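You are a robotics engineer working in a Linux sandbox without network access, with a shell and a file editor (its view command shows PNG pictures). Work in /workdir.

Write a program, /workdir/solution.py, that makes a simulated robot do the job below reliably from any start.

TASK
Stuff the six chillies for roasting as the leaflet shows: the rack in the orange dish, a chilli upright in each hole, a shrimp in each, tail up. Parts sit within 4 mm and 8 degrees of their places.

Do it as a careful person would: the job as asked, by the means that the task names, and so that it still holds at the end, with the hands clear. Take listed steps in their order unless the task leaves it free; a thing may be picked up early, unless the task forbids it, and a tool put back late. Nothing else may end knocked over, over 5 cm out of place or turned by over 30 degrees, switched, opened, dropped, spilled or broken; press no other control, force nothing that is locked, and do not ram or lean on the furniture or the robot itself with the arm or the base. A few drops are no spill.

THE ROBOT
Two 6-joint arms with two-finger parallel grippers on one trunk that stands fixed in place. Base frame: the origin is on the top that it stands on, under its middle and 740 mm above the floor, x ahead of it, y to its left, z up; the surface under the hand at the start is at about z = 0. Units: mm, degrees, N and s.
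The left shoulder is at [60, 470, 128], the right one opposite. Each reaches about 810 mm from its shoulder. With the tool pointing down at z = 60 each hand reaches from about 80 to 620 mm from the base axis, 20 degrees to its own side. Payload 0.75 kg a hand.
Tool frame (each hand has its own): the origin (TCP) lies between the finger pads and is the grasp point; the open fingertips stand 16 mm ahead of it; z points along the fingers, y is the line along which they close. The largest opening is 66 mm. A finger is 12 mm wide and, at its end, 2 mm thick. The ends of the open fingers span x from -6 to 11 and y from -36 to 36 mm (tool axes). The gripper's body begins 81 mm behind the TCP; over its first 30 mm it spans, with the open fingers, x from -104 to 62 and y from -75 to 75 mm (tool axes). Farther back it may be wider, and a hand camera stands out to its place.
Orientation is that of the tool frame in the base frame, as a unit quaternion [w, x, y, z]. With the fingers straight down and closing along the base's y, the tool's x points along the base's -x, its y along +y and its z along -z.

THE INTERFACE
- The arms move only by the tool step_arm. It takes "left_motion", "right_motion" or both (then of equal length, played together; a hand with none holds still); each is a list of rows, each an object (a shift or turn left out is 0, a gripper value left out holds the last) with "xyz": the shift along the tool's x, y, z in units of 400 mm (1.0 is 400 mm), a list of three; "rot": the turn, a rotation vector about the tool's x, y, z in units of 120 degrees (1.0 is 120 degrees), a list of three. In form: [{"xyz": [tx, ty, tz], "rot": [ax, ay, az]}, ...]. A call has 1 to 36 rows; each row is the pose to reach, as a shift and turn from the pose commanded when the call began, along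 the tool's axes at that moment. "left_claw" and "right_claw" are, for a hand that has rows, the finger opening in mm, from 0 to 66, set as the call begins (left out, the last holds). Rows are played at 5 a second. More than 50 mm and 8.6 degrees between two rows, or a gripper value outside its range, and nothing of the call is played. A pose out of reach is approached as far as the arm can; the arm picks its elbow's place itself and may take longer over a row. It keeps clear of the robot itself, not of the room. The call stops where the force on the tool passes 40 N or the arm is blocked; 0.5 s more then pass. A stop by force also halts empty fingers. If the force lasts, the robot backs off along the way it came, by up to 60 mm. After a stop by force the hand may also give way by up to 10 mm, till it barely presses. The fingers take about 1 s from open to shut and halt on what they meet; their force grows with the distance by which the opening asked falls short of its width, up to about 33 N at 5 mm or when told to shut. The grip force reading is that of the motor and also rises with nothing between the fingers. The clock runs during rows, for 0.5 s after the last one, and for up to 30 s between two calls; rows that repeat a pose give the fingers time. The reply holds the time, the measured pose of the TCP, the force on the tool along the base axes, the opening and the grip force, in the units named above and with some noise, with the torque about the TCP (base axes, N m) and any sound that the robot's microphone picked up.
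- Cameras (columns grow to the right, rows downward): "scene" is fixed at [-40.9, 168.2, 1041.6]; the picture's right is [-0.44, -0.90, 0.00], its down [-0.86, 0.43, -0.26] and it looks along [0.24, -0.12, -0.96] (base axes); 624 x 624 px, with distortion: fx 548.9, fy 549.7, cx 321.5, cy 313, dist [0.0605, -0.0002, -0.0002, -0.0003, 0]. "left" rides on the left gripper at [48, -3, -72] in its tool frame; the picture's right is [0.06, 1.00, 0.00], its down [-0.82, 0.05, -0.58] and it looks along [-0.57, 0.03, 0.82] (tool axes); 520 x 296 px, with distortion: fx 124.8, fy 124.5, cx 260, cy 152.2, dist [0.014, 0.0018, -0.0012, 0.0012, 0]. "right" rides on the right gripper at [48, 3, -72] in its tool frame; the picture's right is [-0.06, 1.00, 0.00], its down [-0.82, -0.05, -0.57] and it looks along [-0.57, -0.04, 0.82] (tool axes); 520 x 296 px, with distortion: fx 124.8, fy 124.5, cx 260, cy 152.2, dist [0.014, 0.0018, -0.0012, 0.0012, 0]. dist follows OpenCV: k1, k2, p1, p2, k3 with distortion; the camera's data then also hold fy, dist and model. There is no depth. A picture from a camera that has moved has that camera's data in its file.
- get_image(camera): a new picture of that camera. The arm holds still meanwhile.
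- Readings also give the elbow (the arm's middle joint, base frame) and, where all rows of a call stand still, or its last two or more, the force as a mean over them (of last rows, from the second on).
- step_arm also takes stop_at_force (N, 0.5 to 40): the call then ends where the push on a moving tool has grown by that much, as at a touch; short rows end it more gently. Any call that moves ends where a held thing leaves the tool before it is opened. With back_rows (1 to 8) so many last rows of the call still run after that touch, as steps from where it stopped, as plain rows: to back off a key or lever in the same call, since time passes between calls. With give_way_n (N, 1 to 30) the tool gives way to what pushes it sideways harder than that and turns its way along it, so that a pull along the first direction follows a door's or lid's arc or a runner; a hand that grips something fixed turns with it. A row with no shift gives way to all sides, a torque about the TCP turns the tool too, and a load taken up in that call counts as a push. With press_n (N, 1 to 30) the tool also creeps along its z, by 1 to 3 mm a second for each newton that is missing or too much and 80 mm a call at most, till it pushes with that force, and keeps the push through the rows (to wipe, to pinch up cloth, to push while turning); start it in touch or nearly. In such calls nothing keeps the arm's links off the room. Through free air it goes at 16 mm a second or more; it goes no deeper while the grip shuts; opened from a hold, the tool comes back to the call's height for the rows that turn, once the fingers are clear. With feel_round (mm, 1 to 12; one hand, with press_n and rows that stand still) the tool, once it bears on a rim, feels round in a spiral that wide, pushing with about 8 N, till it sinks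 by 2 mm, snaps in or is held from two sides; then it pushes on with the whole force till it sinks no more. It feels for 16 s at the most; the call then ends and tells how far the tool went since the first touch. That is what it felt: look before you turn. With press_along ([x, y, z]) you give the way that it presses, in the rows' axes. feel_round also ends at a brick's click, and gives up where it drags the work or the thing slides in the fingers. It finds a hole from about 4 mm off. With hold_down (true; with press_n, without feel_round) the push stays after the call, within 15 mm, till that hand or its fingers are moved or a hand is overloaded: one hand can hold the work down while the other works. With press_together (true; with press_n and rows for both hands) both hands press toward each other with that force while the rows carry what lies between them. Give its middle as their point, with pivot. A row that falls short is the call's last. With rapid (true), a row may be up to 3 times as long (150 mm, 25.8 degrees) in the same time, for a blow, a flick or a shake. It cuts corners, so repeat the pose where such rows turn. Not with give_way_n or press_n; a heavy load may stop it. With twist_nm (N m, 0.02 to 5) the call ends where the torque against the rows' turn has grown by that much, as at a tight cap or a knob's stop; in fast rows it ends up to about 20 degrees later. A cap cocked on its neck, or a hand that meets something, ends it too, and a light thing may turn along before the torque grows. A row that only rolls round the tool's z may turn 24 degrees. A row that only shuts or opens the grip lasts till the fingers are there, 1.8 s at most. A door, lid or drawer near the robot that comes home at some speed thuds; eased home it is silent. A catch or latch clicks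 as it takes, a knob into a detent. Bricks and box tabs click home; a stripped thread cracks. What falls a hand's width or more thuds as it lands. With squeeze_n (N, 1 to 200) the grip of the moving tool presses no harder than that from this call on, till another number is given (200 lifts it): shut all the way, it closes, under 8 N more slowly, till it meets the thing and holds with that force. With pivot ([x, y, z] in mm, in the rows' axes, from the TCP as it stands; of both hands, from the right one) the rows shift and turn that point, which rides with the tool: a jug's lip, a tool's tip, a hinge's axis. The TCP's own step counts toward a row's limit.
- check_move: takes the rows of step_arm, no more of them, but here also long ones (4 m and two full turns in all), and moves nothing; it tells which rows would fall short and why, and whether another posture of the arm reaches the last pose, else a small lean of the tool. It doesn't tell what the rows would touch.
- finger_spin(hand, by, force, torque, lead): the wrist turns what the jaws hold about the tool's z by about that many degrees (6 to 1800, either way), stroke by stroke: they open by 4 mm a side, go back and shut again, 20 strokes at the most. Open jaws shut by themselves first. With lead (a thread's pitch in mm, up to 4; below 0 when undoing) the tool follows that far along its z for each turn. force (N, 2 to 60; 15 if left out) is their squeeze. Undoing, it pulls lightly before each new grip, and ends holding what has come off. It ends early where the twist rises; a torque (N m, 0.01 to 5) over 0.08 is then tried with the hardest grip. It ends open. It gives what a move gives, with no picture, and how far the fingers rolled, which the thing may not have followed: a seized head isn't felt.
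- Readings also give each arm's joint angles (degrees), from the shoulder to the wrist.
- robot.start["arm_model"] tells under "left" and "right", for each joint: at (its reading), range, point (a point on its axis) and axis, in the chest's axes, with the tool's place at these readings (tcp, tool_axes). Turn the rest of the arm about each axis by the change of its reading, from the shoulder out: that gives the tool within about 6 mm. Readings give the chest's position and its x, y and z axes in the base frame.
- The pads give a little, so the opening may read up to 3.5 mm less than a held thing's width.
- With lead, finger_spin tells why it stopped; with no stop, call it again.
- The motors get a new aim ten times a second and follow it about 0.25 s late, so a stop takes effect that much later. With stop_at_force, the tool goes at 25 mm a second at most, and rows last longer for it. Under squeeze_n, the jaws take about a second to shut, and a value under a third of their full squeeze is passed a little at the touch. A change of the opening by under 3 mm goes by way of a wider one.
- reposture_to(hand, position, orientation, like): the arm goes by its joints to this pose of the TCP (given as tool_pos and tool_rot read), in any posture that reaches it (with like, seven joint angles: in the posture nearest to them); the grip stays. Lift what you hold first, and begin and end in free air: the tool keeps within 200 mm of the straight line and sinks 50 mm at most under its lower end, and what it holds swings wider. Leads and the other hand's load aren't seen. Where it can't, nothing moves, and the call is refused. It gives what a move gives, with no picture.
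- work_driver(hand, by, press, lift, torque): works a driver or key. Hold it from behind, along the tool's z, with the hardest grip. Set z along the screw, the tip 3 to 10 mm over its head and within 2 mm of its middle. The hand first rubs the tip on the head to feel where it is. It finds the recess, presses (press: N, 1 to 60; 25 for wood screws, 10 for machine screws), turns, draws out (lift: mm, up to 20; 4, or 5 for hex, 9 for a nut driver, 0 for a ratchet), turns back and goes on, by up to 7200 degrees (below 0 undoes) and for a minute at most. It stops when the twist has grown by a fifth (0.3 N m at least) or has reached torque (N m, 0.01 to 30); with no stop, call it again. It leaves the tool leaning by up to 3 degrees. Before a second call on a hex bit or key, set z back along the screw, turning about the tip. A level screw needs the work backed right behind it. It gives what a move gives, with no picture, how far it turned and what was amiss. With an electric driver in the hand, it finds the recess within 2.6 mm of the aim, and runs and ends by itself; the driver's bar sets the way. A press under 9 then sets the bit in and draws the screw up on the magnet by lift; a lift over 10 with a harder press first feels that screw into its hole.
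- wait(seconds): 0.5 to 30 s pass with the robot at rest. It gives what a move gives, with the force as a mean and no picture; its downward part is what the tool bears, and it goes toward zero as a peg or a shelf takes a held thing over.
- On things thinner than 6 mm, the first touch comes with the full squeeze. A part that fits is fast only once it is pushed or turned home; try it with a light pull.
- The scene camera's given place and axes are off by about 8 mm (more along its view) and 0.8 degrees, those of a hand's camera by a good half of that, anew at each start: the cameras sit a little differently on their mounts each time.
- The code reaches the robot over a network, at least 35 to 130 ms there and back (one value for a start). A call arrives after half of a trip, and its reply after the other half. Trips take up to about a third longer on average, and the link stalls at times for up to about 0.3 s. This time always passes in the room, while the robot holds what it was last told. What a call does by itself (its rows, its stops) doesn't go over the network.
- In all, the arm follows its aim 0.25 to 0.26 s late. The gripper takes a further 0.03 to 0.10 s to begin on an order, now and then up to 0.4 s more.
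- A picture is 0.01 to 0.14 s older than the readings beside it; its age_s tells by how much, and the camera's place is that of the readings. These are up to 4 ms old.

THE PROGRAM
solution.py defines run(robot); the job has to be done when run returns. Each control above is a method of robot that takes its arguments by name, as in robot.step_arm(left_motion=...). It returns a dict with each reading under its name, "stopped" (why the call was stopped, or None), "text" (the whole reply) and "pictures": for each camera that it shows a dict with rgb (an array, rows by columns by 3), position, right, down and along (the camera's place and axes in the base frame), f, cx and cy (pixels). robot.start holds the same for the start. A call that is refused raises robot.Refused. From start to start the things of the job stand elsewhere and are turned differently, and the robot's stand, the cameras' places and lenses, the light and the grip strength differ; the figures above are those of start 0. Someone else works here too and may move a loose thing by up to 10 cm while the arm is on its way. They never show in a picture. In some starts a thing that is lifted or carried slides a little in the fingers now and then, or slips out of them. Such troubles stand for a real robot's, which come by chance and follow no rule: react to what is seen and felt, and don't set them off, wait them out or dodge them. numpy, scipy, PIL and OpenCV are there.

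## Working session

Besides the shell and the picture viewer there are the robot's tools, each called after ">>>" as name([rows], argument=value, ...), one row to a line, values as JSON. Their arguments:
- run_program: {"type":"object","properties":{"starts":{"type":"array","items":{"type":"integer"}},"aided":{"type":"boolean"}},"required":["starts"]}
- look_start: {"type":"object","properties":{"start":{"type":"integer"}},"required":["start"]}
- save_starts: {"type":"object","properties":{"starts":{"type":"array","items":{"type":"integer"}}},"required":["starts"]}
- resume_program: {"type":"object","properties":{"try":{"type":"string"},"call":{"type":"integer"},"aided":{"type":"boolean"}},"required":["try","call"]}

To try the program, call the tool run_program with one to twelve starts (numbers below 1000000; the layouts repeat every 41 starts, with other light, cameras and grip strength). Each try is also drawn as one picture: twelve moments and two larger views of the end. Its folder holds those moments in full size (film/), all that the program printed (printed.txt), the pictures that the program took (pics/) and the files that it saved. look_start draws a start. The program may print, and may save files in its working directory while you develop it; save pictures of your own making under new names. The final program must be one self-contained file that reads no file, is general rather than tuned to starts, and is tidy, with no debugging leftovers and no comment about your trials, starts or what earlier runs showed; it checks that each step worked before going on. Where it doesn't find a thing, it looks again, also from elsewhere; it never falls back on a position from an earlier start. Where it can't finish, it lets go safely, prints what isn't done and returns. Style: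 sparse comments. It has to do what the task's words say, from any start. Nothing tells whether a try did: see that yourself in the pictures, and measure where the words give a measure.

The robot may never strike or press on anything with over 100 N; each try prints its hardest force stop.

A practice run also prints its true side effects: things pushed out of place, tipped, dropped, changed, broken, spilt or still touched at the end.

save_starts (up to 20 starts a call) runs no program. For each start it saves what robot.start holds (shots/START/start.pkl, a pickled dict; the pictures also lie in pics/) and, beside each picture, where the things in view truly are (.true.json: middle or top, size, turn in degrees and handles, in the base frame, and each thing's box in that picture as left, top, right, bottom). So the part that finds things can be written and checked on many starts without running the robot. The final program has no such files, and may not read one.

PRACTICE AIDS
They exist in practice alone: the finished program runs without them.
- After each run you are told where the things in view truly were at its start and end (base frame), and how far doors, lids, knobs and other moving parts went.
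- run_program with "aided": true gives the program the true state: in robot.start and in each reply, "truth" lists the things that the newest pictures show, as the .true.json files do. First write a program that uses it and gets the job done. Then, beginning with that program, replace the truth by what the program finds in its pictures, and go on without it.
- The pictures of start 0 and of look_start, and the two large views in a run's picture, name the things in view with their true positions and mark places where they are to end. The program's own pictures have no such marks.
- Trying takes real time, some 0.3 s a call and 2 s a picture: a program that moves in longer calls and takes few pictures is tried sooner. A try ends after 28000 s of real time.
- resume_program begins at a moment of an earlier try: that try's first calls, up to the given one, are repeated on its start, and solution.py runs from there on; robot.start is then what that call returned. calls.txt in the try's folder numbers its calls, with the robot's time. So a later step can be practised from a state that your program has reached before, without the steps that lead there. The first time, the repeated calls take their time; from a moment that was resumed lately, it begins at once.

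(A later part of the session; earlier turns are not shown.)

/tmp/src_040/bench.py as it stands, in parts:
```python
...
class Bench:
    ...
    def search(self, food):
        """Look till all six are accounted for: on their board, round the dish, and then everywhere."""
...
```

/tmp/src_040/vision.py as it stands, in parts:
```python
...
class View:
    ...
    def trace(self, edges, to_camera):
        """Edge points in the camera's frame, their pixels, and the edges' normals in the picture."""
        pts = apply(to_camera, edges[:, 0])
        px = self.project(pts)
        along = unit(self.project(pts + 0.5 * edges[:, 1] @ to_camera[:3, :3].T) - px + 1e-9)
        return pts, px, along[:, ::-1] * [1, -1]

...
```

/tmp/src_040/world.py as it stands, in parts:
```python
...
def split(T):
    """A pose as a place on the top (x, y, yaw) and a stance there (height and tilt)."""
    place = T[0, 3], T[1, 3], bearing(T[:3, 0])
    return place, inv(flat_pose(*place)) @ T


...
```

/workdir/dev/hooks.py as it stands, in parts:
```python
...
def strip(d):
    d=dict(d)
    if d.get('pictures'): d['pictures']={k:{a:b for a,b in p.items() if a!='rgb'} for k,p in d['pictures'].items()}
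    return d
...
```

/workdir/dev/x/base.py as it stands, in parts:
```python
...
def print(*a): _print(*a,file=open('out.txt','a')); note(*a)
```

```bash
cd /workdir; diff /tmp/src_040/job.py src/job.py; cat src/arm.py
```

```text
8,9c8,10
< SOFT, LAND, HEAD = 1.5, -1.5, 1.5  # held this lightly, a shrimp gives way in the fingers before it can push the rack
< PLAY = BORE - 8.6  # between a shrimp and its chilli's rim
---
> TIPPED = np.array([-4.0, 0])  # where that leaves the mouth
> HANG, PLAY = 13.0, 5.4  # a shrimp that hangs this deep in a mouth has this much room all round
> SOFT, LAND, HEAD = 3, 0.0, 0.8  # held this lightly, a shrimp gives way in the fingers before it can push the rack
24,28d24
< def through(head, point):
<     """The pose of a shrimp that passes from its head through this point of the mouth's plane."""
<     return pose(rot(np.degrees(np.cross(UP, unit(np.r_[point, LENGTH] - head)))), head)
< 
< 
292,300c288,295
<     def tipping(self, hole):
<         return self.seat(hole) @ through([-3.5, 0, SHRIMP.level + 12], [-4.0 - PLAY, 0])
< 
<     def perch(self, hole, spin=0.0):
<         """A shrimp's pose on its chilli's floor. With the head a little outward, the rim stops a fall sooner."""
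<         if spin:
<             return raised(self.berth(SHRIMP, hole, spin), 3)
<         mouth = self.mouth(hole)
<         return self.seat(hole) @ through([HEAD, 0.3 * mouth[1], SHRIMP.level], mouth + [HEAD + 0.3, 0])
---
>     def hanging(self, hole, point):
>         """The pose of a shrimp that hangs through this point of the mouth's plane."""
>         return self.seat(hole) @ pose(rot([0, -LEAN, 0]), [*point, LENGTH]) @ pose(None, [0, 0, -HANG])
> 
>     def perch(self, hole):
>         """A shrimp's pose on its tipped chilli's floor. The head goes a little outward, to make up for the lean."""
>         across = self.mouth(hole)[1]
>         return self.seat(hole) @ pose(rot([-1.3 * across, -6, 0]), [HEAD, -0.3 * across, SHRIMP.level + LAND])
377c372
<         for start, lift in product((spin, spin - 360 * np.sign(spin)), (5, 16, 28)):
---
>         for start, lift in product((spin, spin - 360 * np.sign(spin)), (25, 15, 5)):
382c377,378
<                     yield lift / 3 + abs(start) / 30 + 2 * max(7 - free, 0) + 60 * bool(end), (poses, end), [part.T, *poses, self.perch(hole, end), *[self.tipping(hole)] * (not end)]
---
>                     last = [raised(self.berth(SHRIMP, hole, end), 2)] if end else [self.hanging(hole, TIPPED - [PLAY, 0]), self.perch(hole)]
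>                     yield abs(start) / 30 - lift / 5 + 2 * max(7 - free, 0) + 60 * bool(end), (poses, end), [part.T, *poses, *last]
484a481,486
>     def sight_mouth(self, arm, hole):
>         mouth = find_mouth(self.look(arm), self.seat(hole))
>         if mouth is not None:
>             self.lean_chilli(hole, mouth)
>         return mouth
> 
486,491c488,494
<         """Push a chilli's mouth inward with the back of its lifted shrimp. The touch also tells where the shrimp is."""
<         part, seat = arm.held, self.seat(hole)
<         self.reach(arm, raised(self.berth(SHRIMP, hole), 12) @ inv(part.local), 6)
<         self.reach(arm, self.tipping(hole) @ inv(part.local), 2, free=False, lead=1, squeeze_n=SOFT)
<         for turn in range(4):
<             mouth = find_mouth(self.look(arm), self.seat(hole))
---
>         """Push a chilli's mouth inward with the head of its lifted shrimp. The touch also tells how the shrimp sits in the fingers."""
>         part, touch = arm.held, np.array([0, 0, HANG])
>         self.sight_mouth(arm, hole)
>         for _ in range(3):
>             way = unit(TIPPED - self.mouth(hole) - [2, 0])
>             self.reach(arm, self.hanging(hole, TIPPED + PLAY * way) @ inv(part.local), 2, free=False, lead=1, squeeze_n=SOFT)
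>             before, mouth = self.mouth(hole), self.sight_mouth(arm, hole)
493,500c496,505
<                 return self.lean_chilli(hole, [-4.0, 0])
<             self.lean_chilli(hole, mouth)
<             if mouth[0] < -3.7 or turn == 3:
<                 break
<             shift = [max(0.7 * (-4.7 - mouth[0]), -1.8), np.clip(-0.4 * mouth[1], -0.8, 0.8)]
<             self.check(arm, arm.creep(seat[:3, :2] @ shift, apply(part.local, [0, 0, 26])))
<         back = apply(inv(self.seat(hole)) @ part.T, [0, 0, 26])[0]
<         part.put(shifted(part.T, np.clip(0.8 * (mouth[0] - PLAY - back), -3, 3) * seat[:3, 0]))
---
>                 return self.lean_chilli(hole, TIPPED)
>             seat, tipped = self.seat(hole), mouth[0] < -3.1
>             point = apply(inv(seat) @ part.T, touch)
>             short = np.clip(PLAY * way[0] + mouth[0] - point[0], -3, 5)
>             if not tipped and np.linalg.norm(mouth - before) < 0.6:
>                 short += 1
>             turn = -1.2 * max(short, 0) if tipped else 0.7 * short
>             part.put(seat @ pose(None, [short, 0, 0]) @ about(point, [0, turn, 0]) @ inv(seat) @ part.T)
>             if tipped:
>                 return
506,507c511,512
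<         self.reach(arm, poses[0] @ inv(part.local), 6, 1.5, part.local[:3, 3])
<         path = [arm.solve(T @ inv(part.local), 1.0) for T in poses[1:]]
---
>         self.reach(arm, poses[0] @ inv(part.local), 8)
>         path = [arm.solve(T @ inv(part.local), 1.0) for T in poses[1:] + [self.hanging(hole, self.mouth(hole) - [2, 0])] * (not spin)]
513,515c518,522
<         T, grip, head = self.perch(hole, spin), inv(part.local), part.local[:3, 3]
<         self.reach(arm, T @ pose(None, [-0.7, 0, 4]) @ grip, 3, 1.0, head)
<         self.reach(arm, raised(T, LAND) @ grip, 1.5, free=False)
---
>         T, grip, head = raised(self.berth(SHRIMP, hole, spin), 2) if spin else self.perch(hole), inv(part.local), part.local[:3, 3]
>         if not spin:
>             self.reach(arm, T @ pose(None, [-1, 0, 22]) @ grip, 3)
>         self.reach(arm, T @ pose(None, [-0.7, 0, 4]) @ grip, 6, 0.9, head)
>         self.reach(arm, T @ grip, 1.5, free=False)
626c633
<         return np.linalg.norm(self.posture(shrimp)[1]) > 3.8 + slack
---
>         return np.linalg.norm(np.minimum(self.posture(shrimp)[1], [np.inf, np.inf, 1.9])) > 3.5 + slack


# -------------------------------------------------------------------- arms

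ROW_MM, ROW_DEG = 42.0, 7.5
SHOULDER_NM = 11.5  # near this load the shoulder lifts only slowly


class Lag:
    """How far each joint rests from its command: sag and friction, learnt on the way."""

    def __init__(self):
        self.gain = np.array([[0, 0, 0.15, 0], [0, -0.13, 0.25, 0.08], [0, -0.13, 0.22, 0.07],
                              [0, -0.7, 0.15, 0], [0, -0.5, 0.18, 0], [0, 0, 0.22, 0]], float)
        spread = np.array([[0.2, 0, 0.08, 0], [0.3, 0.05, 0.15, 0.03], [0.3, 0.05, 0.15, 0.03],
                           [0.3, 0.4, 0.08, 0], [0.3, 0.4, 0.08, 0], [0.3, 0, 0.1, 0]])
        self.cov = np.array([np.diag(s ** 2) for s in spread])

    @staticmethod
    def terms(load, way):
        return np.stack([np.ones(6), load, way, way * np.abs(load)], 1)

    def predict(self, load, way):
        return (self.terms(load, way) * self.gain).sum(1)

    def learn(self, load, way, seen, moved):
        f = self.terms(load, way)
        self.cov[:, 0, 0] += 0.04 ** 2
        stuck = (seen - self.predict(load, way)) * way > 0
        for j in np.flatnonzero(moved | stuck):
            k = self.cov[j] @ f[j] / (f[j] @ self.cov[j] @ f[j] + 0.15 ** 2)
            self.gain[j] += k * np.clip(seen[j] - f[j] @ self.gain[j], -0.8, 0.8)
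            self.cov[j] -= np.outer(k, f[j] @ self.cov[j])


MOUNTS = {"left": pose(rot([-28.08, -26.41, 83.61]), [47.5, -2.85, -71.05]),
          "right": pose(rot([-26.85, -28.52, 90.22]), [47.45, 2.75, -71.75])}

# What the readings don't know: joint zeros, the foot's place and tilt, flex, the camera's seat.
ZEROS, FOOT, TILT, FLEX, SEAT = slice(0, 6), slice(6, 9), slice(9, 11), slice(11, 15), slice(15, 21)
ERROR_SPREAD = np.array([1.5, 1, 1, 4, 1.5, 3.5, 3, 3, 1.2, 0.4, 0.4, 0.04, 0.06, 0.35, 0.35, 0.3, 0.3, 0.3, 3, 3, 6])


def twist(x):
    return pose(rot(x[:3]), x[3:6])


def turn_columns(C, ways, points):
    """The camera's motion, in its own axes, per degree of turn about these lines."""
    return np.vstack([(ways @ C[:3, :3]).T, np.radians(np.cross(ways, C[:3, 3] - points) @ C[:3, :3]).T])


def shift_columns(C):
    return np.vstack([np.zeros((3, 3)), C[:3, :3].T])


class Arm:
    """Joint angles are the motors' readings; poses are true ones, as far as `error` is known."""

    def __init__(self, robot, side):
        self.robot, self.side, self.chain = robot, side, Chain(side)
        self.error = np.zeros(21)
        self.lag = Lag()
        self.held, self.load, self.limit = None, 0.0, 200
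        self.take(robot.start)
        self.forget_command()

    def take(self, reply):
        side = self.side
        self.reply = reply
        read = pose(Rotation.from_quat(np.roll(reply[side + "_tool_rot"], -1)).as_matrix(), reply[side + "_tool_pos"])
        self.q = self.chain.nearest(read, np.delete(reply[side + "_joint angles"], 2))
        self.opening, self.squeeze = reply[side + "_opening"], reply[side + "_finger_force"]
        self.force = np.array(reply[side + "_force"])

    def forget_command(self):
        self.way = np.zeros(6)
        self.command = self.chain.forward(self.q + self.lag.predict(self.chain.weight(self.q, self.load), self.way))

    def foot(self, error):
        R, ground = rot(np.r_[error[TILT], 0]), self.chain.shoulder * [1, 1, 0]
        return pose(R, ground + error[FOOT] - R @ ground)

    def bent(self, q, error):
        return q + error[ZEROS] + np.r_[0, error[FLEX], 0] * self.chain.weight(q)

    def tool(self, q, error=None):
        error = self.error if error is None else error
        return self.foot(error) @ self.chain.forward(self.bent(q, error))

    @property
    def T(self):
        return self.tool(self.q)

    @property
    def mount(self):
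        return MOUNTS[self.side] @ twist(self.error[SEAT])

    def camera(self, q, error):
        """The camera's pose, and how it moves with each entry of `error`."""
        C = self.tool(q, error) @ MOUNTS[self.side] @ twist(error[SEAT])
        F = self.foot(error)
        ways, points = self.chain.axes(self.bent(q, error))
        joints = turn_columns(C, ways @ F[:3, :3].T, apply(F, points))
        tilt = turn_columns(C, np.eye(3)[:2], self.chain.shoulder * [1, 1, 0])
        return C, np.hstack([joints, shift_columns(C), tilt, (joints * self.chain.weight(q))[:, 1:5], np.eye(6)])

    def solve(self, T, margin=6.0):
        """Readings that give this pose, with the wrist bent the usual way; None if there are none."""
        q = self.chain.solve(inv(self.foot(self.error)) @ T)
        if q is None:
            return None
        q = 2 * q - self.bent(q, self.error)
        return q if np.all(q > LIMITS[:, 0] + margin) and np.all(q < LIMITS[:, 1] - margin) else None

    def play(self, poses, **options):
        rows = []
        for P in poses:
            D = inv(self.command) @ P
            rows.append({"xyz": (D[:3, 3] / 400).tolist(), "rot": (rotvec(D[:3, :3]) / 120).tolist()})
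        self.take(self.robot.step_arm(**{self.side + "_motion": rows}, **options))
        self.command, self.limit = poses[-1], options.get("squeeze_n", self.limit)
        if self.reply["stopped"]:
            self.forget_command()
        return not self.reply["stopped"]

    def follow(self, path, free=True, lead=0, rest=1, **options):
        """Go through these joint angles, leading each joint by its lag. False if the arm was stopped."""
        begin, last, way = self.q, self.q, self.way
        before, poses = self.chain.nearest(self.command, self.q), [self.command] * lead
        for q in path:
            going = np.abs(q - last) > 0.06
            way, last = np.where(going, np.sign(q - last), way), np.where(going, q, last)
            aim = q + self.lag.predict(self.chain.weight(q, self.load), way)
            if len(path) == 1 and np.abs(q - begin).max() < 2:
                onward = np.where(way == self.way, before + 1.2 * (q - begin), aim)
                aim = np.where(going, onward, before)
            poses += self.rows_between(before, aim)
            before = aim
        poses += poses[-1:] * rest
        for i in range(0, len(poses), 36):
            if not self.play(poses[i:i + 36], **options):
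                return False
        self.way = way
        if free:
            self.lag.learn(self.chain.weight(self.q, self.load), way, before - self.q, (self.q - begin) * way > 0.1)
        return True

    def rows_between(self, a, b):
        lift = (a[1] - b[1]) / max(0.7, 3 * (SHOULDER_NM - self.chain.weight(a, self.load)[1]))
        n = max(1, int(np.ceil(max(np.abs(b - a).max() / 9, lift))))
        while True:
            poses = [self.chain.forward(a + (b - a) * i / n) for i in range(n + 1)]
            worst = np.max([np.divide(gap(A, B), (ROW_MM, ROW_DEG)) for A, B in zip(poses, poses[1:])])
            if worst <= 1:
                return poses[1:]
            n = max(n + 1, int(n * worst))

    def line(self, T, step=15.0, start=None):
        """Joint angles along a straight line to T; None if a part of it is out of reach."""
        start = self.T if start is None else start
        mm, deg = gap(start, T)
        n = int(max(1, np.ceil(mm / step), np.ceil(deg / 6)))
        path = [self.solve(blend(start, T, (i + 1) / n), 1.0) for i in range(n)]
        return None if any(q is None for q in path) else path

    def adjust(self, move, point, first_joint, weights=1.0, **options):
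        """Shift a point of the tool and turn the tool a little, by the joints from this one on."""
        ways, points = self.chain.axes(self.q)
        J = np.vstack([np.radians(np.cross(ways, apply(self.T, point) - points)).T, ways.T]) * (np.arange(6) >= first_joint)
        weighted = J.T * weights
        return self.follow([self.q + np.linalg.solve(weighted @ J + 0.05 * np.eye(6), weighted @ move)], **options)

    def creep(self, shift, point):
        """A small level shift by the wrist, which sticks least."""
        return self.adjust(np.r_[shift, 0, 0, 0], point, 3, [1, 1, 0, 0.2, 0.2, 1], free=False)

    def settle(self, T, within=1.5, point=(0, 0, 0)):
        """Close in on a pose, judged at a point of the tool."""
        for slack in (1, 1.1, 1.3, 1.6, 2):
            miss = np.r_[apply(T, point) - apply(self.T, point), rotvec(T[:3, :3] @ self.T[:3, :3].T)]
            mm, deg = np.linalg.norm(miss.reshape(2, 3), axis=1)
            rough = abs(miss[2]) > slack * max(within, 1.3) or deg > slack * 1.5
            if not rough and np.linalg.norm(miss[:2]) < slack * within or mm > 2.5 and self.force @ unit(miss[:3]) < -12:
                break
            coarse = mm > 4 or deg > 1.5
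            if not (self.adjust(miss, point, 0 if coarse else 2) if rough or coarse else self.creep(miss[:3], point)):
                return False
        return True

    def grip(self, opening, squeeze=200, rows=4):
        self.play([self.command] * rows, squeeze_n=squeeze, **{self.side + "_claw": opening})
        return self.opening
```

```bash
cd /workdir; cat > dev/nt.py <<'E'
import sys,re,glob
for pat in sys.argv[1:]:
  for f in sorted(glob.glob(f'runs/{pat}*/trace.txt')):
    print('==',f)
    cur=None
    for l in open(f):
        if '#' not in l: continue
        l=re.sub(r' +',' ',l.strip()); w=l.split(' ')
        if '#var' in l: cur=dict(k=w[0],var=' '.join(w[3:]),tips=[],ats=[])
        elif cur is None: continue
        elif '#tip' in l:
            m=re.search(r'R\S+ (\d+)/(\d+)/\S+ (\S+).*\|\| \[ ?(\S+) +(\S+?) ?\]',l)
            if m: cur['tips'].append(f"{m[1]}/{m[2]}({m[4]},{m[5]})"); cur['ats']=[]
        elif '#at' in l:
            m=re.search(r'R\S+ (\S+) (\S+) .*head \[ ?(\S+) +(\S+) +(\S+?) ?\]',l)
            if m: cur['ats'].append((m[1],m[2],m[3]))
        elif '#rel' in l:
            a=cur['ats']
            out=l.split(' ',4)[4]
            try: ok=float(out.split(' ')[2].split(',')[0])<2.5
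            except Exception: ok=False
            print('S' if ok else '-',cur['k'],cur['var'].ljust(9),' '.join(cur['tips']),'>',''.join(x[0][0] for x in a),*(a[-1] if a else ''),'=>',out)
            cur=None
E
python dev/nt.py 040 041
```

```text
== runs/040_start66/trace.txt
- 370 3 1.5 -1.5 5/6(-3.4,-1.) 5/7(-3.4,-0.1) 5/8(-3.6,-0.) 6/12(-3.9,-0.6) > 53 3/8/1 -1.7,-1,3 1.1 => R-1,-1,0 0/3/1 4.4,-1,-1 X
- 420 4 1.5 1.0 4/6(-2.8,0.9) 5/7(-3.1,-1.2) 5/17(-3.3,-1.7) 5/18(-3.5,-1.6) > 10 0/9/1 -0.9,-2,4 0.6 => R-1,-1,0 1/8/5 5.5,1,-2 X
S 468 5 3 -1.5  7/10(-5.,-0.1) > 76 6/6/1 -0.7,-0,2 1.8 => R-1,-1,0 5/5/1 -0.9,-1,2
S 510 0 3 -1.5  5/11(-3.3,-0.8) 5/11(-3.6,-0.1) 5/14(-3.7,-0.3) 5/14(-3.7,-0.2) > 55 5/7/0 -2.7,-0,2 0.6 => R0,-1,0 4/4/0 0.1,1,1
- 531 2 3 -1.5  1/3(0.8,-0.2) 7/5(-4.7,0.2) > 32 2/2/1 1.6,-2,0 2.2 => R0,-1,0 0/0/1 2.5,-0,0
S 551 1 1.5 -1.5 3/9(-2.5,0.7) 5/10(-3.5,0.6) 7/14(-4.3,0.) > 65 5/7/5 -2.1,-5,2 2.1 => R0,-1,0 3/3/5 -0.2,-3,1
S 571 3 1.5 -1.5 6/11(-4.3,-0.2) > 66 6/8/0 -3.6,0,3 -0. => R0,-1,0 6/6/0 -2.5,1,2
S 588 4 1.5 1.0 6/10(-4.1,-0.5) > 66 6/6/1 -1.6,0,3 1.4 => R0,-1,0 6/6/1 -2.6,1,2
S 616 0 3 -1.5  5/12(-3.6,-0.) 6/11(-4.2,0.1) > 65 5/5/-1 -2.8,1,1 0.5 => R0,-1,0 4/4/-1 -2.1,3,1
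- 635 2 1.5 1.0 3/11(-2.7,-0.1) 7/13(-4.6,0.1) > 51 1/9/-1 -0.7,1,4 3.1 => R0,-1,0 0/5/0 5.3,1,-1 X
S 655 1 1.5 1.0 1/8(-0.1,-0.9) 7/8(-4.,-1.2) > 64 4/4/0 0.3,1,3 2. => R0,-1,0 4/4/0 0.1,2,1
S 675 3 1.5 1.0 7/12(-4.8,0.) > 77 7/7/-3 -3.7,-1,5 0.6 => R0,-1,0 6/6/-3 -4.0,-3,2 X
- 703 0 1.5 1.0 5/12(-3.8,-0.3) > 13 3/4/-1 -0.9,1,1 0.9 => R0,-1,0 1/8/0 6.6,-2,-2 X
S 719 2 1.5 1.0 5/11(-3.5,0.3) 7/17(-4.2,0.2) > 20 0/13/-4 -2.6,-0,4 1.5 => R0,-1,0 0/12/-4 -2.7,1,4 X
- 738 3 1.5 -1.5 6/13(-4.6,0.2) > 22 2/9/0 -2.5,1,2 0.2 => R0,-1,0 0/7/-1 5.5,0,-2 X
S 760 5 1.5 -1.5 6/11(-4.5,-0.1) > 76 6/6/1 -1.6,1,1 0.5 => R0,-1,0 6/5/1 -2.5,2,2
S 796 0 3 -1.5  6/12(-4.2,-0.8) > 55 5/6/-1 -0.9,1,2 1.7 => R0,-1,0 4/4/-1 0.0,2,1
S 817 2 1.5 -1.5 5/12(-3.6,0.3) 7/18(-4.5,0.) > 20 0/12/-1 -1.6,-0,4 3.6 => R0,-1,0 0/11/-1 -1.6,-0,4 X
S 836 1 1.5 -1.5 5/12(-3.6,-0.4) 6/12(-4.1,-0.4) > 76 6/6/0 -2.7,-0,2 1.1 => R1,-2,-1 5/5/-1 -3.0,3,2 X
S 854 3 1.5 1.0 7/12(-4.6,0.3) > 75 5/8/0 -1.7,-0,3 1.4 => R1,-2,-1 5/5/0 0.4,1,2
S 871 5 1.5 -1.5 7/13(-5.1,0.3) > 65 5/10/1 -3.8,-0,3 0.7 => R1,-2,-1 5/5/1 -1.7,1,2
== runs/040_start67/trace.txt
S 326 3 1.5 -1.5 5/12(-3.8,-1.6) > 65 5/5/0 -3.6,-1,1 -0.1 => R-1,1,1 5/5/0 -2.7,-2,1
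S 372 4 1.5 -1.5 2/6(-1.8,-1.4) 4/7(-2.9,-1.3) 6/8(-3.8,-0.7) > 55 5/5/2 -1.2,-2,1 -0.4 => R-1,1,1 4/4/2 -0.2,-2,1
- 421 5 3 -1.5  5/10(-2.9,-0.9) 5/15(-3.6,-0.1) 5/15(-3.6,-0.1) 5/15(-3.7,-0.2) > 32 2/9/0 -0.9,0,3 1.2 => R0,1,1 0/6/-1 4.5,0,-2 X
- 461 0 1.5 -1.5 2/10(-1.9,-0.4) 5/10(-3.4,0.1) 5/14(-3.5,0.1) 5/14(-3.4,-0.1) > 21 1/7/1 -0.9,-0,2 1.4 => R0,2,1 0/4/2 4.5,-0,-1 X
S 485 2 1.5 -1.5 0/6(0.3,-0.5) 3/6(-2.5,0.2) 7/8(-4.5,1.3) > 63 3/4/1 -0.1,0,1 1.6 => R1,1,1 3/3/1 1.1,-0,1
- 505 1 1.5 1.0 5/11(-2.8,-1.2) 5/16(-3.1,-1.7) 6/16(-3.1,-1.8) 6/20(-3.2,-1.4) > 11 1/12/2 -2.4,-0,4 1.6 => R1,1,1 0/6/2 5.2,-1,-2 X
- 528 5 3 -1.5  6/12(-3.5,0.7) 6/14(-3.9,0.3) > 20 0/12/0 -1.8,0,4 0.3 => R1,1,1 1/7/0 5.8,1,-2 X
- 555 0 3 -1.5  5/12(-3.3,-0.1) 5/13(-3.4,-0.2) 5/13(-3.3,-0.3) 6/16(-5.,-0.6) > 10 0/11/0 -1.4,-1,3 1.5 => R0,1,2 0/7/-1 5.5,0,-2 X
S 576 2 1.5 -1.5 6/11(-4.4,0.4) > 75 5/6/-2 -2.4,2,2 1.2 => R0,1,2 5/5/0 -1.2,4,1 X
S 595 1 1.5 1.0 6/11(-4.,-0.8) > 65 5/5/-2 -0.9,2,2 1.6 => R0,1,2 5/5/-2 -0.6,4,1 X
S 614 3 3 -1.5  6/8(-4.2,0.1) > 76 6/5/-2 -2.1,-1,2 1.1 => R0,1,2 6/6/-2 -2.4,-2,2
S 630 5 1.5 -1.5 6/11(-3.8,0.7) > 76 6/6/-1 -1.4,1,2 1.5 => R0,1,2 5/5/-1 -1.2,-1,2
- 647 4 1.5 1.0 4/9(-3.,0.5) 7/12(-4.1,0.1) > 20 0/10/0 -0.2,-0,5 2.5 => R0,1,2 1/9/0 6.1,-0,-2 X
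S 674 0 1.5 1.0 6/10(-4.3,1.2) > 55 5/4/3 -0.8,-3,1 1.2 => R0,1,2 5/5/3 -1.7,-3,1
- 691 2 1.5 -1.5 3/4(-1.8,0.7) 5/5(-3.7,-0.3) 5/6(-3.7,-0.4) > 62 2/2/-1 0.7,2,0 1.9 => R0,1,2 1/5/-1 4.8,2,-1 X
S 711 1 1.5 1.0 0/5(0.7,0.6) 3/5(-2.5,-0.) 6/8(-4.1,-0.3) > 63 3/4/-1 0.8,0,1 2.2 => R0,1,2 3/3/-1 1.7,1,1
S 731 4 1.5 1.0 6/11(-4.2,0.1) > 75 5/6/0 -1.1,0,2 2.6 => R0,1,2 5/5/0 -1.5,-1,2
S 766 0 3 -1.5  5/12(-3.8,0.4) > 65 5/5/-1 -0.5,-1,1 2. => R0,1,2 3/3/-1 1.0,1,1
- 782 2 3 -1.5  7/10(-4.9,0.3) > 75 5/5/-3 -2.1,1,1 1. => R0,1,2 0/7/-4 6.1,2,-2 X
S 798 3 3 -1.5  6/11(-4.5,0.2) > 66 6/6/0 -2.1,-1,2 1.3 => R0,1,2 5/5/0 -1.8,-3,2 X
S 824 2 1.5 -1.5 5/11(-4.,0.1) > 75 5/5/1 -1.4,-1,1 1.7 => R1,1,2 4/4/1 -1.1,-2,1
S 839 1 1.5 1.0 6/11(-3.9,0.4) > 77 7/5/-1 -3.3,-0,2 0.4 => R1,2,2 6/6/-1 -3.7,1,2 X
S 864 0 1.5 -1.5 3/10(-3.,0.2) 7/13(-4.8,0.) > 76 6/9/0 -3.1,1,3 0.9 => R1,2,2 6/6/0 -1.8,0,2
== runs/041_start68/trace.txt
S 338 3 5 0.7   5/5(-3.7,-1.9) 6/4(-4.8,0.2) > 665 5/5/1 -2.6,0,2 1.2 => R0,1,0 5/5/1 -1.6,0,2
S 399 4 3 -1.0  5/3(-3.6,-2.8) 4/3(-3.9,0.3) > 444 4/3/15 -3.1,5,1 -0.1 => R0,1,0 3/3/15 -2.4,3,1 X
S 424 4 3 0.7   5/5(-2.6,-3.) 5/5(-3.7,0.4) > 554 4/4/4 -3.6,1,1 0.1 => R0,1,0 5/8/5 0.8,-5,0 X
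- 470 5 5 -1.0  1/2(-0.8,-0.2) 3/2(-2.9,-0.1) 5/2(-3.8,1.) > 543 3/3/-1 -0.7,-0,1 0.2 => R0,1,0 2/3/-1 3.4,0,-1
S 527 0 5 0.7   4/5(-0.9,3.) 5/5(-3.9,0.4) > 555 5/6/0 -1.7,0,3 0.6 => R0,1,0 5/5/0 -0.5,-2,1
- 543 2 3 -1.0  0/5(0.8,-0.7) 4/5(-3.4,0.9) > 444 4/7/0 -1.6,-0,2 1.6 => R0,1,0 1/7/-2 6.1,3,-2 X
- 560 1 5 -1.0  0/4(0.7,-0.1) 3/4(-2.7,-0.) 5/4(-3.9,-0.1) > 554 4/5/0 -2.7,0,1 0.7 => R0,1,0 0/7/-1 6.3,0,-2 X
- 581 3 3 -1.0  0/4(1.1,0.3) 4/4(-3.2,0.1) > 402 2/3/1 -1.6,0,1 2.6 => R0,1,0 1/8/1 5.5,0,-2 X
S 600 4 5 -1.0  1/1(1.1,-0.3) 4/1(-2.8,-1.7) 4/2(-2.9,-0.6) 5/3(-3.5,-1.1) > 655 5/4/-1 -1.7,-0,1 0.5 => R0,1,0 5/5/-1 -1.8,-2,1
- 643 2 3 -1.0  0/6(0.8,-0.4) 3/6(-2.8,-0.2) 4/6(-3.7,0.4) > 112 2/5/0 -3.7,1,2 0.6 => R0,1,0 1/10/-2 5.3,1,-3 X
- 663 1 3 0.7   0/5(1.2,-0.) 4/5(-3.5,0.) > 444 4/6/-1 -2.6,-1,2 0.4 => R0,1,0 1/8/0 6.5,-0,-2 X
- 680 3 3 0.7   0/5(0.7,-0.4) 2/5(-1.9,-0.2) 3/5(-3.2,-0.4) > 000 0/6/0 -3.6,0,2 0.7 => R0,1,0 2/10/1 5.7,2,-3 X
S 699 5 5 0.7   0/4(1.,0.1) 4/4(-3.,-0.2) 6/3(-3.7,2.2) > 665 5/5/1 -1.6,1,1 0.8 => R0,1,0 5/5/1 -1.6,1,2
- 737 0 3 -1.0  1/6(0.4,-0.6) 3/6(-3.1,0.1) > 444 4/6/1 -2.6,-1,2 0.3 => R0,1,0 1/8/1 6.5,-1,-2 X
- 755 2 3 0.7   0/6(0.4,-0.3) 4/6(-3.7,0.3) > 010 0/7/0 -3.5,-1,3 0.7 => R0,1,0 2/11/0 6.6,-1,-3 X
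- 776 1 5 -1.0  1/5(0.4,-0.2) 3/5(-3.,0.5) 3/5(-3.1,0.4) 4/5(-3.4,0.6) > 443 3/7/-2 -3.7,0,2 -0.1 => R0,1,0 1/9/-2 6.3,0,-3 X
- 798 3 5 -1.0  0/4(-0.,-0.5) 4/4(-3.8,-0.3) > 442 2/5/0 -1.7,-1,1 1.5 => R0,1,0 1/7/0 5.5,0,-2 X
- 846 0 5 0.7   0/6(0.5,-0.9) 3/6(-3.3,-0.1) > 332 2/7/0 -1.8,1,2 1.3 => R0,1,0 1/7/-4 6.3,0,-2 X
S 864 2 5 -1.0  1/5(-0.1,-0.2) 3/5(-2.4,0.6) 4/5(-3.1,0.4) 7/5(-4.5,0.4) > 777 7/7/1 -2.6,-0,2 1.2 => R1,2,0 6/6/1 -2.6,-0,2
== runs/041_start69/trace.txt
- 271 0 3 0.7   2/6(0.,0.) 5/6(-2.9,0.8) 5/7(-3.1,0.7) 5/7(-3.2,0.7) > 532 2/6/15 -2.2,-5,1 1.1 => R0,-1,0 2/9/15 3.2,-10,-3 X
S 299 0 5 0.7   1/5(0.6,-0.2) 5/5(-3.3,-1.2) > 555 5/6/0 -3.3,1,2 0.5 => R0,-1,0 3/3/0 -0.5,-0,1
S 400 3 3 -1.0  5/3(-3.1,-1.9) 7/3(-4.7,0.3) > 664 4/5/3 -2.0,3,1 -0.4 => R0,-1,0 4/4/3 -1.3,5,1 X
S 444 4 3 0.7   6/1(-3.6,3.1) 6/1(-3.5,2.9) > 665 5/3/-5 1.5,-1,1 1.4 => R0,-2,1 5/11/-5 1.9,4,0 X
S 492 5 3 0.7   5/5(-3.,-1.4) 5/5(-3.2,-0.4) > 444 4/5/1 -2.6,-0,2 0.5 => R0,-2,1 4/4/1 -3.2,-3,1 X
S 549 0 3 0.7   2/5(-0.4,0.8) 7/5(-4.6,0.) > 776 6/6/0 -2.3,1,2 1.3 => R0,0,0 6/6/0 -2.3,1,2
S 567 2 3 -1.0  0/3(0.4,-0.9) 4/3(-2.5,-0.7) 5/4(-3.,0.1) 4/5(-3.,0.1) > 454 4/5/1 -2.3,2,1 1.2 => R0,0,0 4/4/1 -2.2,3,1 X
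- 593 1 3 0.7   0/7(-0.2,-0.6) 5/7(-3.5,-0.4) > 543 3/6/-12 0.2,6,0 1.1 => R2,-1,0 0/11/-11 4.9,3,-2 X
S 612 3 5 -1.0  0/2(1.2,0.8) 7/2(-4.4,0.2) > 666 6/1/-1 -1.6,-0,0 -0.6 => R2,-1,0 6/6/-1 -4.7,0,2 X
S 629 5 3 0.7   4/2(-1.2,-3.) 5/3(-3.,1.4) 5/4(-2.9,-1.3) 5/5(-3.1,1.8) > 555 5/5/1 -2.7,2,2 0.4 => R2,-1,0 5/5/1 -2.9,3,1 X
S 650 4 5 0.7   0/3(1.2,-0.1) 4/3(-3.,0.9) 6/2(-4.1,0.) > 666 6/3/3 0.2,2,2 1.9 => R2,-1,0 6/6/3 -1.7,1,2
S 681 0 3 0.7   3/5(2.6,-1.4) 5/5(-3.,-1.1) 7/5(-4.1,-0.9) > 666 6/5/-2 -3.3,1,1 -0.2 => R2,-2,0 5/5/-4 -0.5,7,0 X
S 699 2 5 -1.0  2/3(1.3,0.3) 5/4(-2.9,1.2) 5/4(-3.1,-1.5) > 555 5/5/0 -1.5,1,2 0.8 => R2,-2,0 5/5/0 -1.6,0,1
- 718 1 5 0.7   0/2(-0.3,0.9) 5/2(-3.,-0.3) 5/2(-3.1,-0.4) 5/2(-3.3,1.1) > 552 2/3/-2 -0.5,0,0 1.6 => R3,-2,0 1/8/-2 4.9,3,-2 X
S 742 3 3 0.7   6/6(-5.1,0.3) 7/6(-5.1,-0.2) > 776 6/7/-1 -1.6,-0,2 0.9 => R3,-2,0 6/6/-1 -1.5,-1,2
S 768 0 5 0.7   2/3(0.2,-1.) 6/4(-4.6,-0.1) > 666 6/4/1 -2.5,0,1 0.1 => R3,-2,0 6/6/0 -3.6,-1,2 X
S 784 2 3 0.7   4/4(-1.,3.) 4/4(-2.4,0.7) 6/4(-3.9,-0.5) > 666 6/5/0 -1.6,0,1 -0.3 => R3,0,0 5/8/0 0.7,2,0
S 803 1 3 0.7   0/3(0.7,-1.) 6/4(-3.7,2.) > 666 6/5/-6 -2.5,1,2 1. => R3,0,0 6/6/-6 -3.6,-0,2 X
- 822 5 3 0.7   1/2(-0.4,0.4) 2/2(-1.4,-0.4) 3/2(-2.7,0.7) 3/2(-2.3,0.7) > 333 3/3/2 -0.8,2,2 1.7 => R3,0,0 0/7/2 4.5,1,-2 X
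- 843 4 3 -1.0  2/1(0.2,-0.7) 3/1(-1.5,0.9) 5/0(-3.5,0.1) > 552 2/3/-1 -0.5,-0,1 0.6 => R3,0,0 1/8/0 5.9,-3,-2 X
- 881 0 5 -1.0  6/6(-4.6,0.1) 6/6(-4.8,0.2) > 654 4/7/2 -2.5,0,2 -0.6 => R3,0,0 0/7/2 5.3,-2,-2 X
== runs/041_start70/trace.txt
S 420 0 5 0.7   0/4(-0.3,-1.) 5/4(-3.9,0.3) > 555 5/4/1 -2.0,0,3 1.1 => R0,1,1 5/5/1 -2.0,-1,1
S 438 2 3 0.7   0/4(-0.4,-1.1) 2/4(-1.8,-0.6) 3/5(-2.6,-0.8) 5/6(-3.4,-0.1) > 555 5/6/1 -3.0,0,3 0.7 => R0,1,1 5/4/1 -2.0,0,1
- 461 1 3 -1.0  0/2(-0.2,-0.5) 3/3(-2.9,1.5) 4/2(-3.4,0.1) > 002 2/1/0 -1.0,2,0 0.9 => R0,1,1 1/10/-1 5.0,2,-3 X
S 480 3 5 0.7   0/3(-0.2,0.6) 6/5(-4.1,-0.7) > 666 6/7/-1 -3.0,1,2 0.3 => R0,1,1 6/6/-1 -3.0,1,2
- 506 1 3 -1.0  0/4(0.8,0.4) 4/4(-3.6,0.6) > 444 4/5/-1 -1.0,1,1 1.6 => R0,1,1 0/8/-1 6.0,1,-2 X
S 531 1 3 -1.0  0/4(1.1,0.1) 7/4(-4.8,0.5) > 775 5/5/-1 -3.0,0,1 0.4 => R0,1,1 6/6/-1 -4.0,1,2 X
S 562 0 3 0.7   0/5(1.,-0.4) 6/7(-4.2,-1.4) > 666 6/7/0 -3.0,1,3 0.3 => R0,1,1 6/6/0 -2.0,1,2
S 578 1 3 0.7   6/5(-4.5,0.4) 6/5(-4.6,0.3) > 665 5/6/0 -1.0,1,2 0.7 => R0,1,1 4/4/0 0.0,0,1
S 606 0 3 0.7   6/5(-4.2,-0.8) 6/5(-4.4,-0.2) > 666 6/6/0 -2.0,0,2 0.6 => R0,1,1 6/6/0 -3.0,0,2
S 623 2 3 0.7   0/5(0.9,-0.3) 5/5(-3.3,-1.5) > 555 5/6/0 -2.0,2,2 0.7 => R0,1,1 3/2/0 2.0,2,0
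S 650 0 5 -1.0  6/6(-4.3,-0.7) 6/6(-4.4,-0.5) > 665 5/6/1 -1.9,2,1 2.1 => R0,1,1 4/4/1 -1.0,1,1
```

```bash
cd /workdir; for d in runs/03[3-9]* runs/04*; do echo "$d $(stat -c %y $d/trace.txt 2>/dev/null| cut -c12-19) first $(ls -tr $d/pics 2>/dev/null| head -1 | xargs -I{} stat -c %y $d/pics/{} | cut -c12-19) last $(ls -t $d/pics | head -1 | xargs -I{} stat -c %y $d/pics/{} | cut -c12-19) calls $(wc -l < $d/calls.txt) pics $(ls $d/pics/*.png | wc -l)"; done; nproc; uptime
```

```text
runs/033_start19 19:04:30 first 00:00:00 last 00:00:00 calls 1089 pics 289
runs/033_start20 19:03:59 first 00:00:00 last 00:00:00 calls 1007 pics 279
runs/033_start23 19:03:58 first 00:00:00 last 00:00:00 calls 1089 pics 294
runs/033_start24 19:04:37 first 00:00:00 last 00:00:00 calls 1083 pics 292
runs/034_start25 20:06:05 first 00:00:00 last 00:00:00 calls 1155 pics 264
runs/034_start26 20:03:47 first 00:00:00 last 00:00:00 calls 1070 pics 263
runs/034_start27 20:03:46 first 00:00:00 last 00:00:00 calls 1050 pics 261
runs/034_start28 20:06:15 first 00:00:00 last 00:00:00 calls 1121 pics 272
runs/034_start32 20:06:35 first 00:00:00 last 00:00:00 calls 1123 pics 276
runs/034_start33 20:08:04 first 00:00:00 last 00:00:00 calls 1156 pics 292
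runs/034_start34 20:05:13 first 00:00:00 last 00:00:00 calls 1137 pics 261
runs/034_start35 20:08:02 first 00:00:00 last 00:00:00 calls 1188 pics 274
runs/035_start36 22:29:08 first 00:00:00 last 00:00:00 calls 1400 pics 341
runs/035_start37 22:28:11 first 00:00:00 last 00:00:00 calls 1400 pics 338
runs/035_start39 22:26:55 first 00:00:00 last 00:00:00 calls 1400 pics 348
runs/035_start41 22:28:28 first 00:00:00 last 00:00:00 calls 1400 pics 275
runs/035_start42 22:29:18 first 00:00:00 last 00:00:00 calls 1400 pics 350
runs/035_start43 22:29:00 first 00:00:00 last 00:00:00 calls 1400 pics 324
runs/036_start44 23:26:21 first 00:00:00 last 00:00:00 calls 950 pics 207
runs/036_start45 23:26:24 first 00:00:00 last 00:00:00 calls 950 pics 206
runs/036_start46 23:27:04 first 00:00:00 last 00:00:00 calls 950 pics 209
runs/036_start48 23:26:26 first 00:00:00 last 00:00:00 calls 950 pics 213
runs/037_start50 00:05:29 first 00:00:00 last 00:00:00 calls 1000 pics 214
runs/037_start53 00:06:09 first 00:00:00 last 00:00:00 calls 953 pics 225
runs/037_start54 00:06:35 first 00:00:00 last 00:00:00 calls 1000 pics 236
runs/037_start55 00:05:55 first 00:00:00 last 00:00:00 calls 1000 pics 208
runs/037_start56 00:06:13 first 00:00:00 last 00:00:00 calls 1000 pics 218
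runs/037_start57 00:05:07 first 00:00:00 last 00:00:00 calls 1000 pics 208
runs/038_start58 00:38:13 first 00:00:00 last 00:00:00 calls 950 pics 235
runs/038_start59 00:38:19 first 00:00:00 last 00:00:00 calls 950 pics 214
runs/038_start60 00:37:56 first 00:00:00 last 00:00:00 calls 950 pics 206
runs/038_start61 00:37:49 first 00:00:00 last 00:00:00 calls 950 pics 213
runs/038_start62 00:37:57 first 00:00:00 last 00:00:00 calls 950 pics 239
runs/039_start59 01:11:24 first 00:00:00 last 00:00:00 calls 1150 pics 315
runs/039_start63 01:09:10 first 00:00:00 last 00:00:00 calls 1150 pics 299
runs/039_start64 01:09:21 first 00:00:00 last 00:00:00 calls 1150 pics 275
runs/039_start65 01:09:40 first 00:00:00 last 00:00:00 calls 1150 pics 302
runs/040_start66 01:49:28 first 00:00:00 last 00:00:00 calls 900 pics 200
runs/040_start67 01:48:08 first 00:00:00 last 00:00:00 calls 900 pics 206
runs/041_start68 02:23:47 first 00:00:00 last 00:00:00 calls 900 pics 229
runs/041_start69 02:22:33 first 00:00:00 last 00:00:00 calls 900 pics 220
runs/041_start70 02:23:54 first 00:00:00 last 00:00:00 calls 900 pics 289
2
 02:30:16 up 14:11,  0 users,  load average: 0.00, 0.09, 0.14
```

```bash
cd /workdir; grep -n -v 'look\|reach\|travel\|grip \|fits' runs/041_start70/trace.txt | awk '$2>300 && $2<425' | cut -c1-170 | sed 's/  */ /g' | head -90
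```

```text
508: 302 571s held False [ 182.4 -117.1 64.5] err [7.4 1.9 0.5] tilt 92.1/92 yaw 168/167.0 n56,q0.70,1mm,1d n56,q0.77,1mm,1d
509: 302 571s deliver right 3
510: 302 571s confirm right rack
511: 302 571s best_stop Stop(score=-45, hole=5, spin=210, drop=12)
512: 302 571s stand right 5 210 12
515: 304 577s held True [157.6 84.5 122.3] err [7.6 1.5 0.3] tilt 1.9/3 yaw 28/28.0 n54,q0.80,1mm,1d n54,q0.81,1mm,1d
519: 310 583s release right 5 210
521: 311 585s withdraw right
522: 312 587s #rel 5 R0,0,0 4/13/-150 -36.5,-15,-2 X
523: 312 587s inspect 5
524: 312 587s confirm right rack
531: 317 599s #insp 5 R0,0,0 C t4 z40 | S t13 spin-150 out-36.5 sd-14.6 z68 || C[ 4.1 -2.9] S[ -1.1 17.9 -148.2] c[-36.4 -15.6 -3.3] r13.6 h[-5. 0.9 -1.3]
532: 317 599s stands chilli [142.6 77.4 40. ] err [ 8.6 1.4 -0. ] tilt 5.0/4 yaw 179/-31.0 posture [ 4.1 -2.9 0. ] [-0.8 -1.1 -0.1]
533: 317 599s stands shrimp [160.9 92. 66.6] err [ 8.9 2. -1.4] tilt 13.3/13 yaw 29/28.0 posture [ -1.1 17.9 -148.2] [-36.4 -15.6 -3.3]
534: 317 599s lift_out <shrimp 5 [160.9 92. 66.6]> 3
537: 317 599s close_on left <shrimp 5 [161.8 90.3 67. ]> @[ 8.9 -0. 60. ] _ _
546: 325 621s deliver left 3
547: 325 621s confirm left rack
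548: 325 621s best_stop Stop(score=0.0, hole=3, spin=0, drop=2)
549: 325 621s stand left 3 0 2
552: 327 628s held True [131.1 190.3 123.4] err [ 7.1 2.3 -1.6] tilt 1.7/2 yaw -178/-176.0 n56,q0.77,3mm,4d n57,q0.72,6mm,5d
556: 331 633s release left 3 0
558: 332 634s withdraw left
559: 333 636s #rel 3 R1,-2,1 1/11/2 5.0,1,-3 X
560: 333 636s inspect 3
561: 333 636s confirm left rack
568: 338 646s #insp 3 R1,-2,1 C t1 z40 | S t11 spin2 out5.0 sd0.9 z67 || C[-0.5 1.1] S[-1.1 11. 1.3] c[ 4.7 1.2 -3.4] r9.9 h[-2.2 0.1 0.6]
569: 338 646s stands chilli [144.6 189.2 40. ] err [ 9.6 1.2 -0. ] tilt 1.2/1 yaw 179/-11.0 posture [-0.5 1.1 0. ] [ 1.3 0.1 -0. ]
570: 338 646s stands shrimp [123.1 188.4 66.5] err [ 9.1 1.4 -0.5] tilt 11.1/11 yaw -180/-179.0 posture [-1.1 11. 1.3] [ 4.7 1.2 -3.4]
571: 338 646s inspect 5
572: 338 646s confirm left rack
578: 342 655s #insp 5 R1,-2,1 C t19 z52 || C[16.6 3.9]
579: 342 655s stands chilli [144.8 80.6 52.4] err [10.8 2.6 0.4] tilt 17.0/19 yaw -180/-20.0 posture [16.6 3.9 0.6] [ 0.3 -7.6 12.1]
580: 342 655s fill shrimp 4
581: 342 655s fetch shrimp 4
582: 342 655s search shrimp
583: 342 655s plan_fetch Plan(-59,right,<shrimp None [ 253.8 -144.1 15.9]>) 0.2s
584: 342 655s close_on right <shrimp None [ 253.8 -144.1 15.9]> @[ 0.2 -13.6 38.2] _ _
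588: 345 662s review shrimp 6 [ 253.8 -144.5 15.7] err [ 9.8 1.5 -0.3] tilt 92.3/92 yaw 151/150.0 n79,q0.84,0mm,0d 0.0s
595: 351 671s held True [ 254.7 -143.2 63.4] err [ 8.7 1.8 -0.6] tilt 93.0/92 yaw 149/149.0 n56,q0.77,1mm,2d n57,q0.77,1mm,2d
596: 351 671s deliver right 4
597: 351 671s confirm right rack
598: 351 671s best_stop Stop(score=-45, hole=5, spin=200, drop=12)
599: 351 671s stand right 5 200 12
602: 353 677s held False [160.1 95.1 135.8] err [ 8.1 2.1 -1.2] tilt 16.8/16 yaw 20/20.0 n56,q0.68,2mm,2d n55,q0.64,4mm,2d
605: 355 679s held True [160.1 92.9 167.4] err [9.1 1.9 0.4] tilt 18.2/15 yaw 19/20.0 n110,q0.71,3mm,2d n112,q0.62,4mm,2d
611: 362 686s release right 5 200
613: 363 687s withdraw right
614: 364 689s #rel 5 R1,-2,1 C t36 z49
615: 364 689s inspect 5
616: 364 689s confirm right rack
627: 373 710s #insp 5 R1,-2,1 C t36 z49 || C[37. 1.1] S[ 9.5 59.7 -136.1] c[-32.7 -27.8 -6.1] r13.0 h[-3.7 0.9 -2. ]
628: 373 710s stands chilli [143.1 75.2 49.9] err [10.1 1.2 0.9] tilt 37.0/36 yaw 179/-31.0 posture [37. 1.1 -0.4] [ 1.3 -5.3 8.3]
629: 373 710s stands shrimp [159.3 102.2 63.8] err [10.3 -0.8 0.8] tilt 46.0/46 yaw 26/26.0 posture [ 9.5 59.7 -136.1] [-32.7 -27.8 -6.1]
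630: 373 710s lift_out <shrimp 5 [159.3 102.2 63.8]> 4
636: 373 710s recover
637: 373 710s fill shrimp 4
638: 373 710s lift_out <shrimp 5 [159.3 102.2 63.8]> 4
644: 373 710s recover
645: 373 710s fill shrimp 4
646: 373 710s lift_out <shrimp 5 [159.3 102.2 63.8]> 4
652: 373 710s recover
653: 373 710s fill shrimp 4
654: 373 710s lift_out <shrimp 5 [159.3 102.2 63.8]> 4
660: 373 710s recover
661: 373 710s fill shrimp 4
662: 373 710s lift_out <shrimp 5 [159.3 102.2 63.8]> 4
668: 373 710s recover
669: 373 710s fill shrimp 5
670: 373 710s #var 5 3 -1.0
671: 373 710s nestle 5
677: 373 710s recover
678: 373 710s fill shrimp 5
679: 373 710s #var 5 5 -1.0
680: 373 710s nestle 5
686: 373 710s recover
687: 373 710s fill shrimp 5
688: 373 710s #var 5 3 0.7
689: 373 710s nestle 5
695: 373 710s recover
696: 373 710s fill shrimp 5
697: 373 710s #var 5 3 -1.0
698: 373 710s nestle 5
704: 373 710s recover
705: 373 710s fill shrimp 5
706: 373 710s #var 5 5 0.7
707: 373 710s nestle 5
713: 373 710s recover
714: 373 710s seat_rack 1.60
715: 373 710s confirm left rack
```

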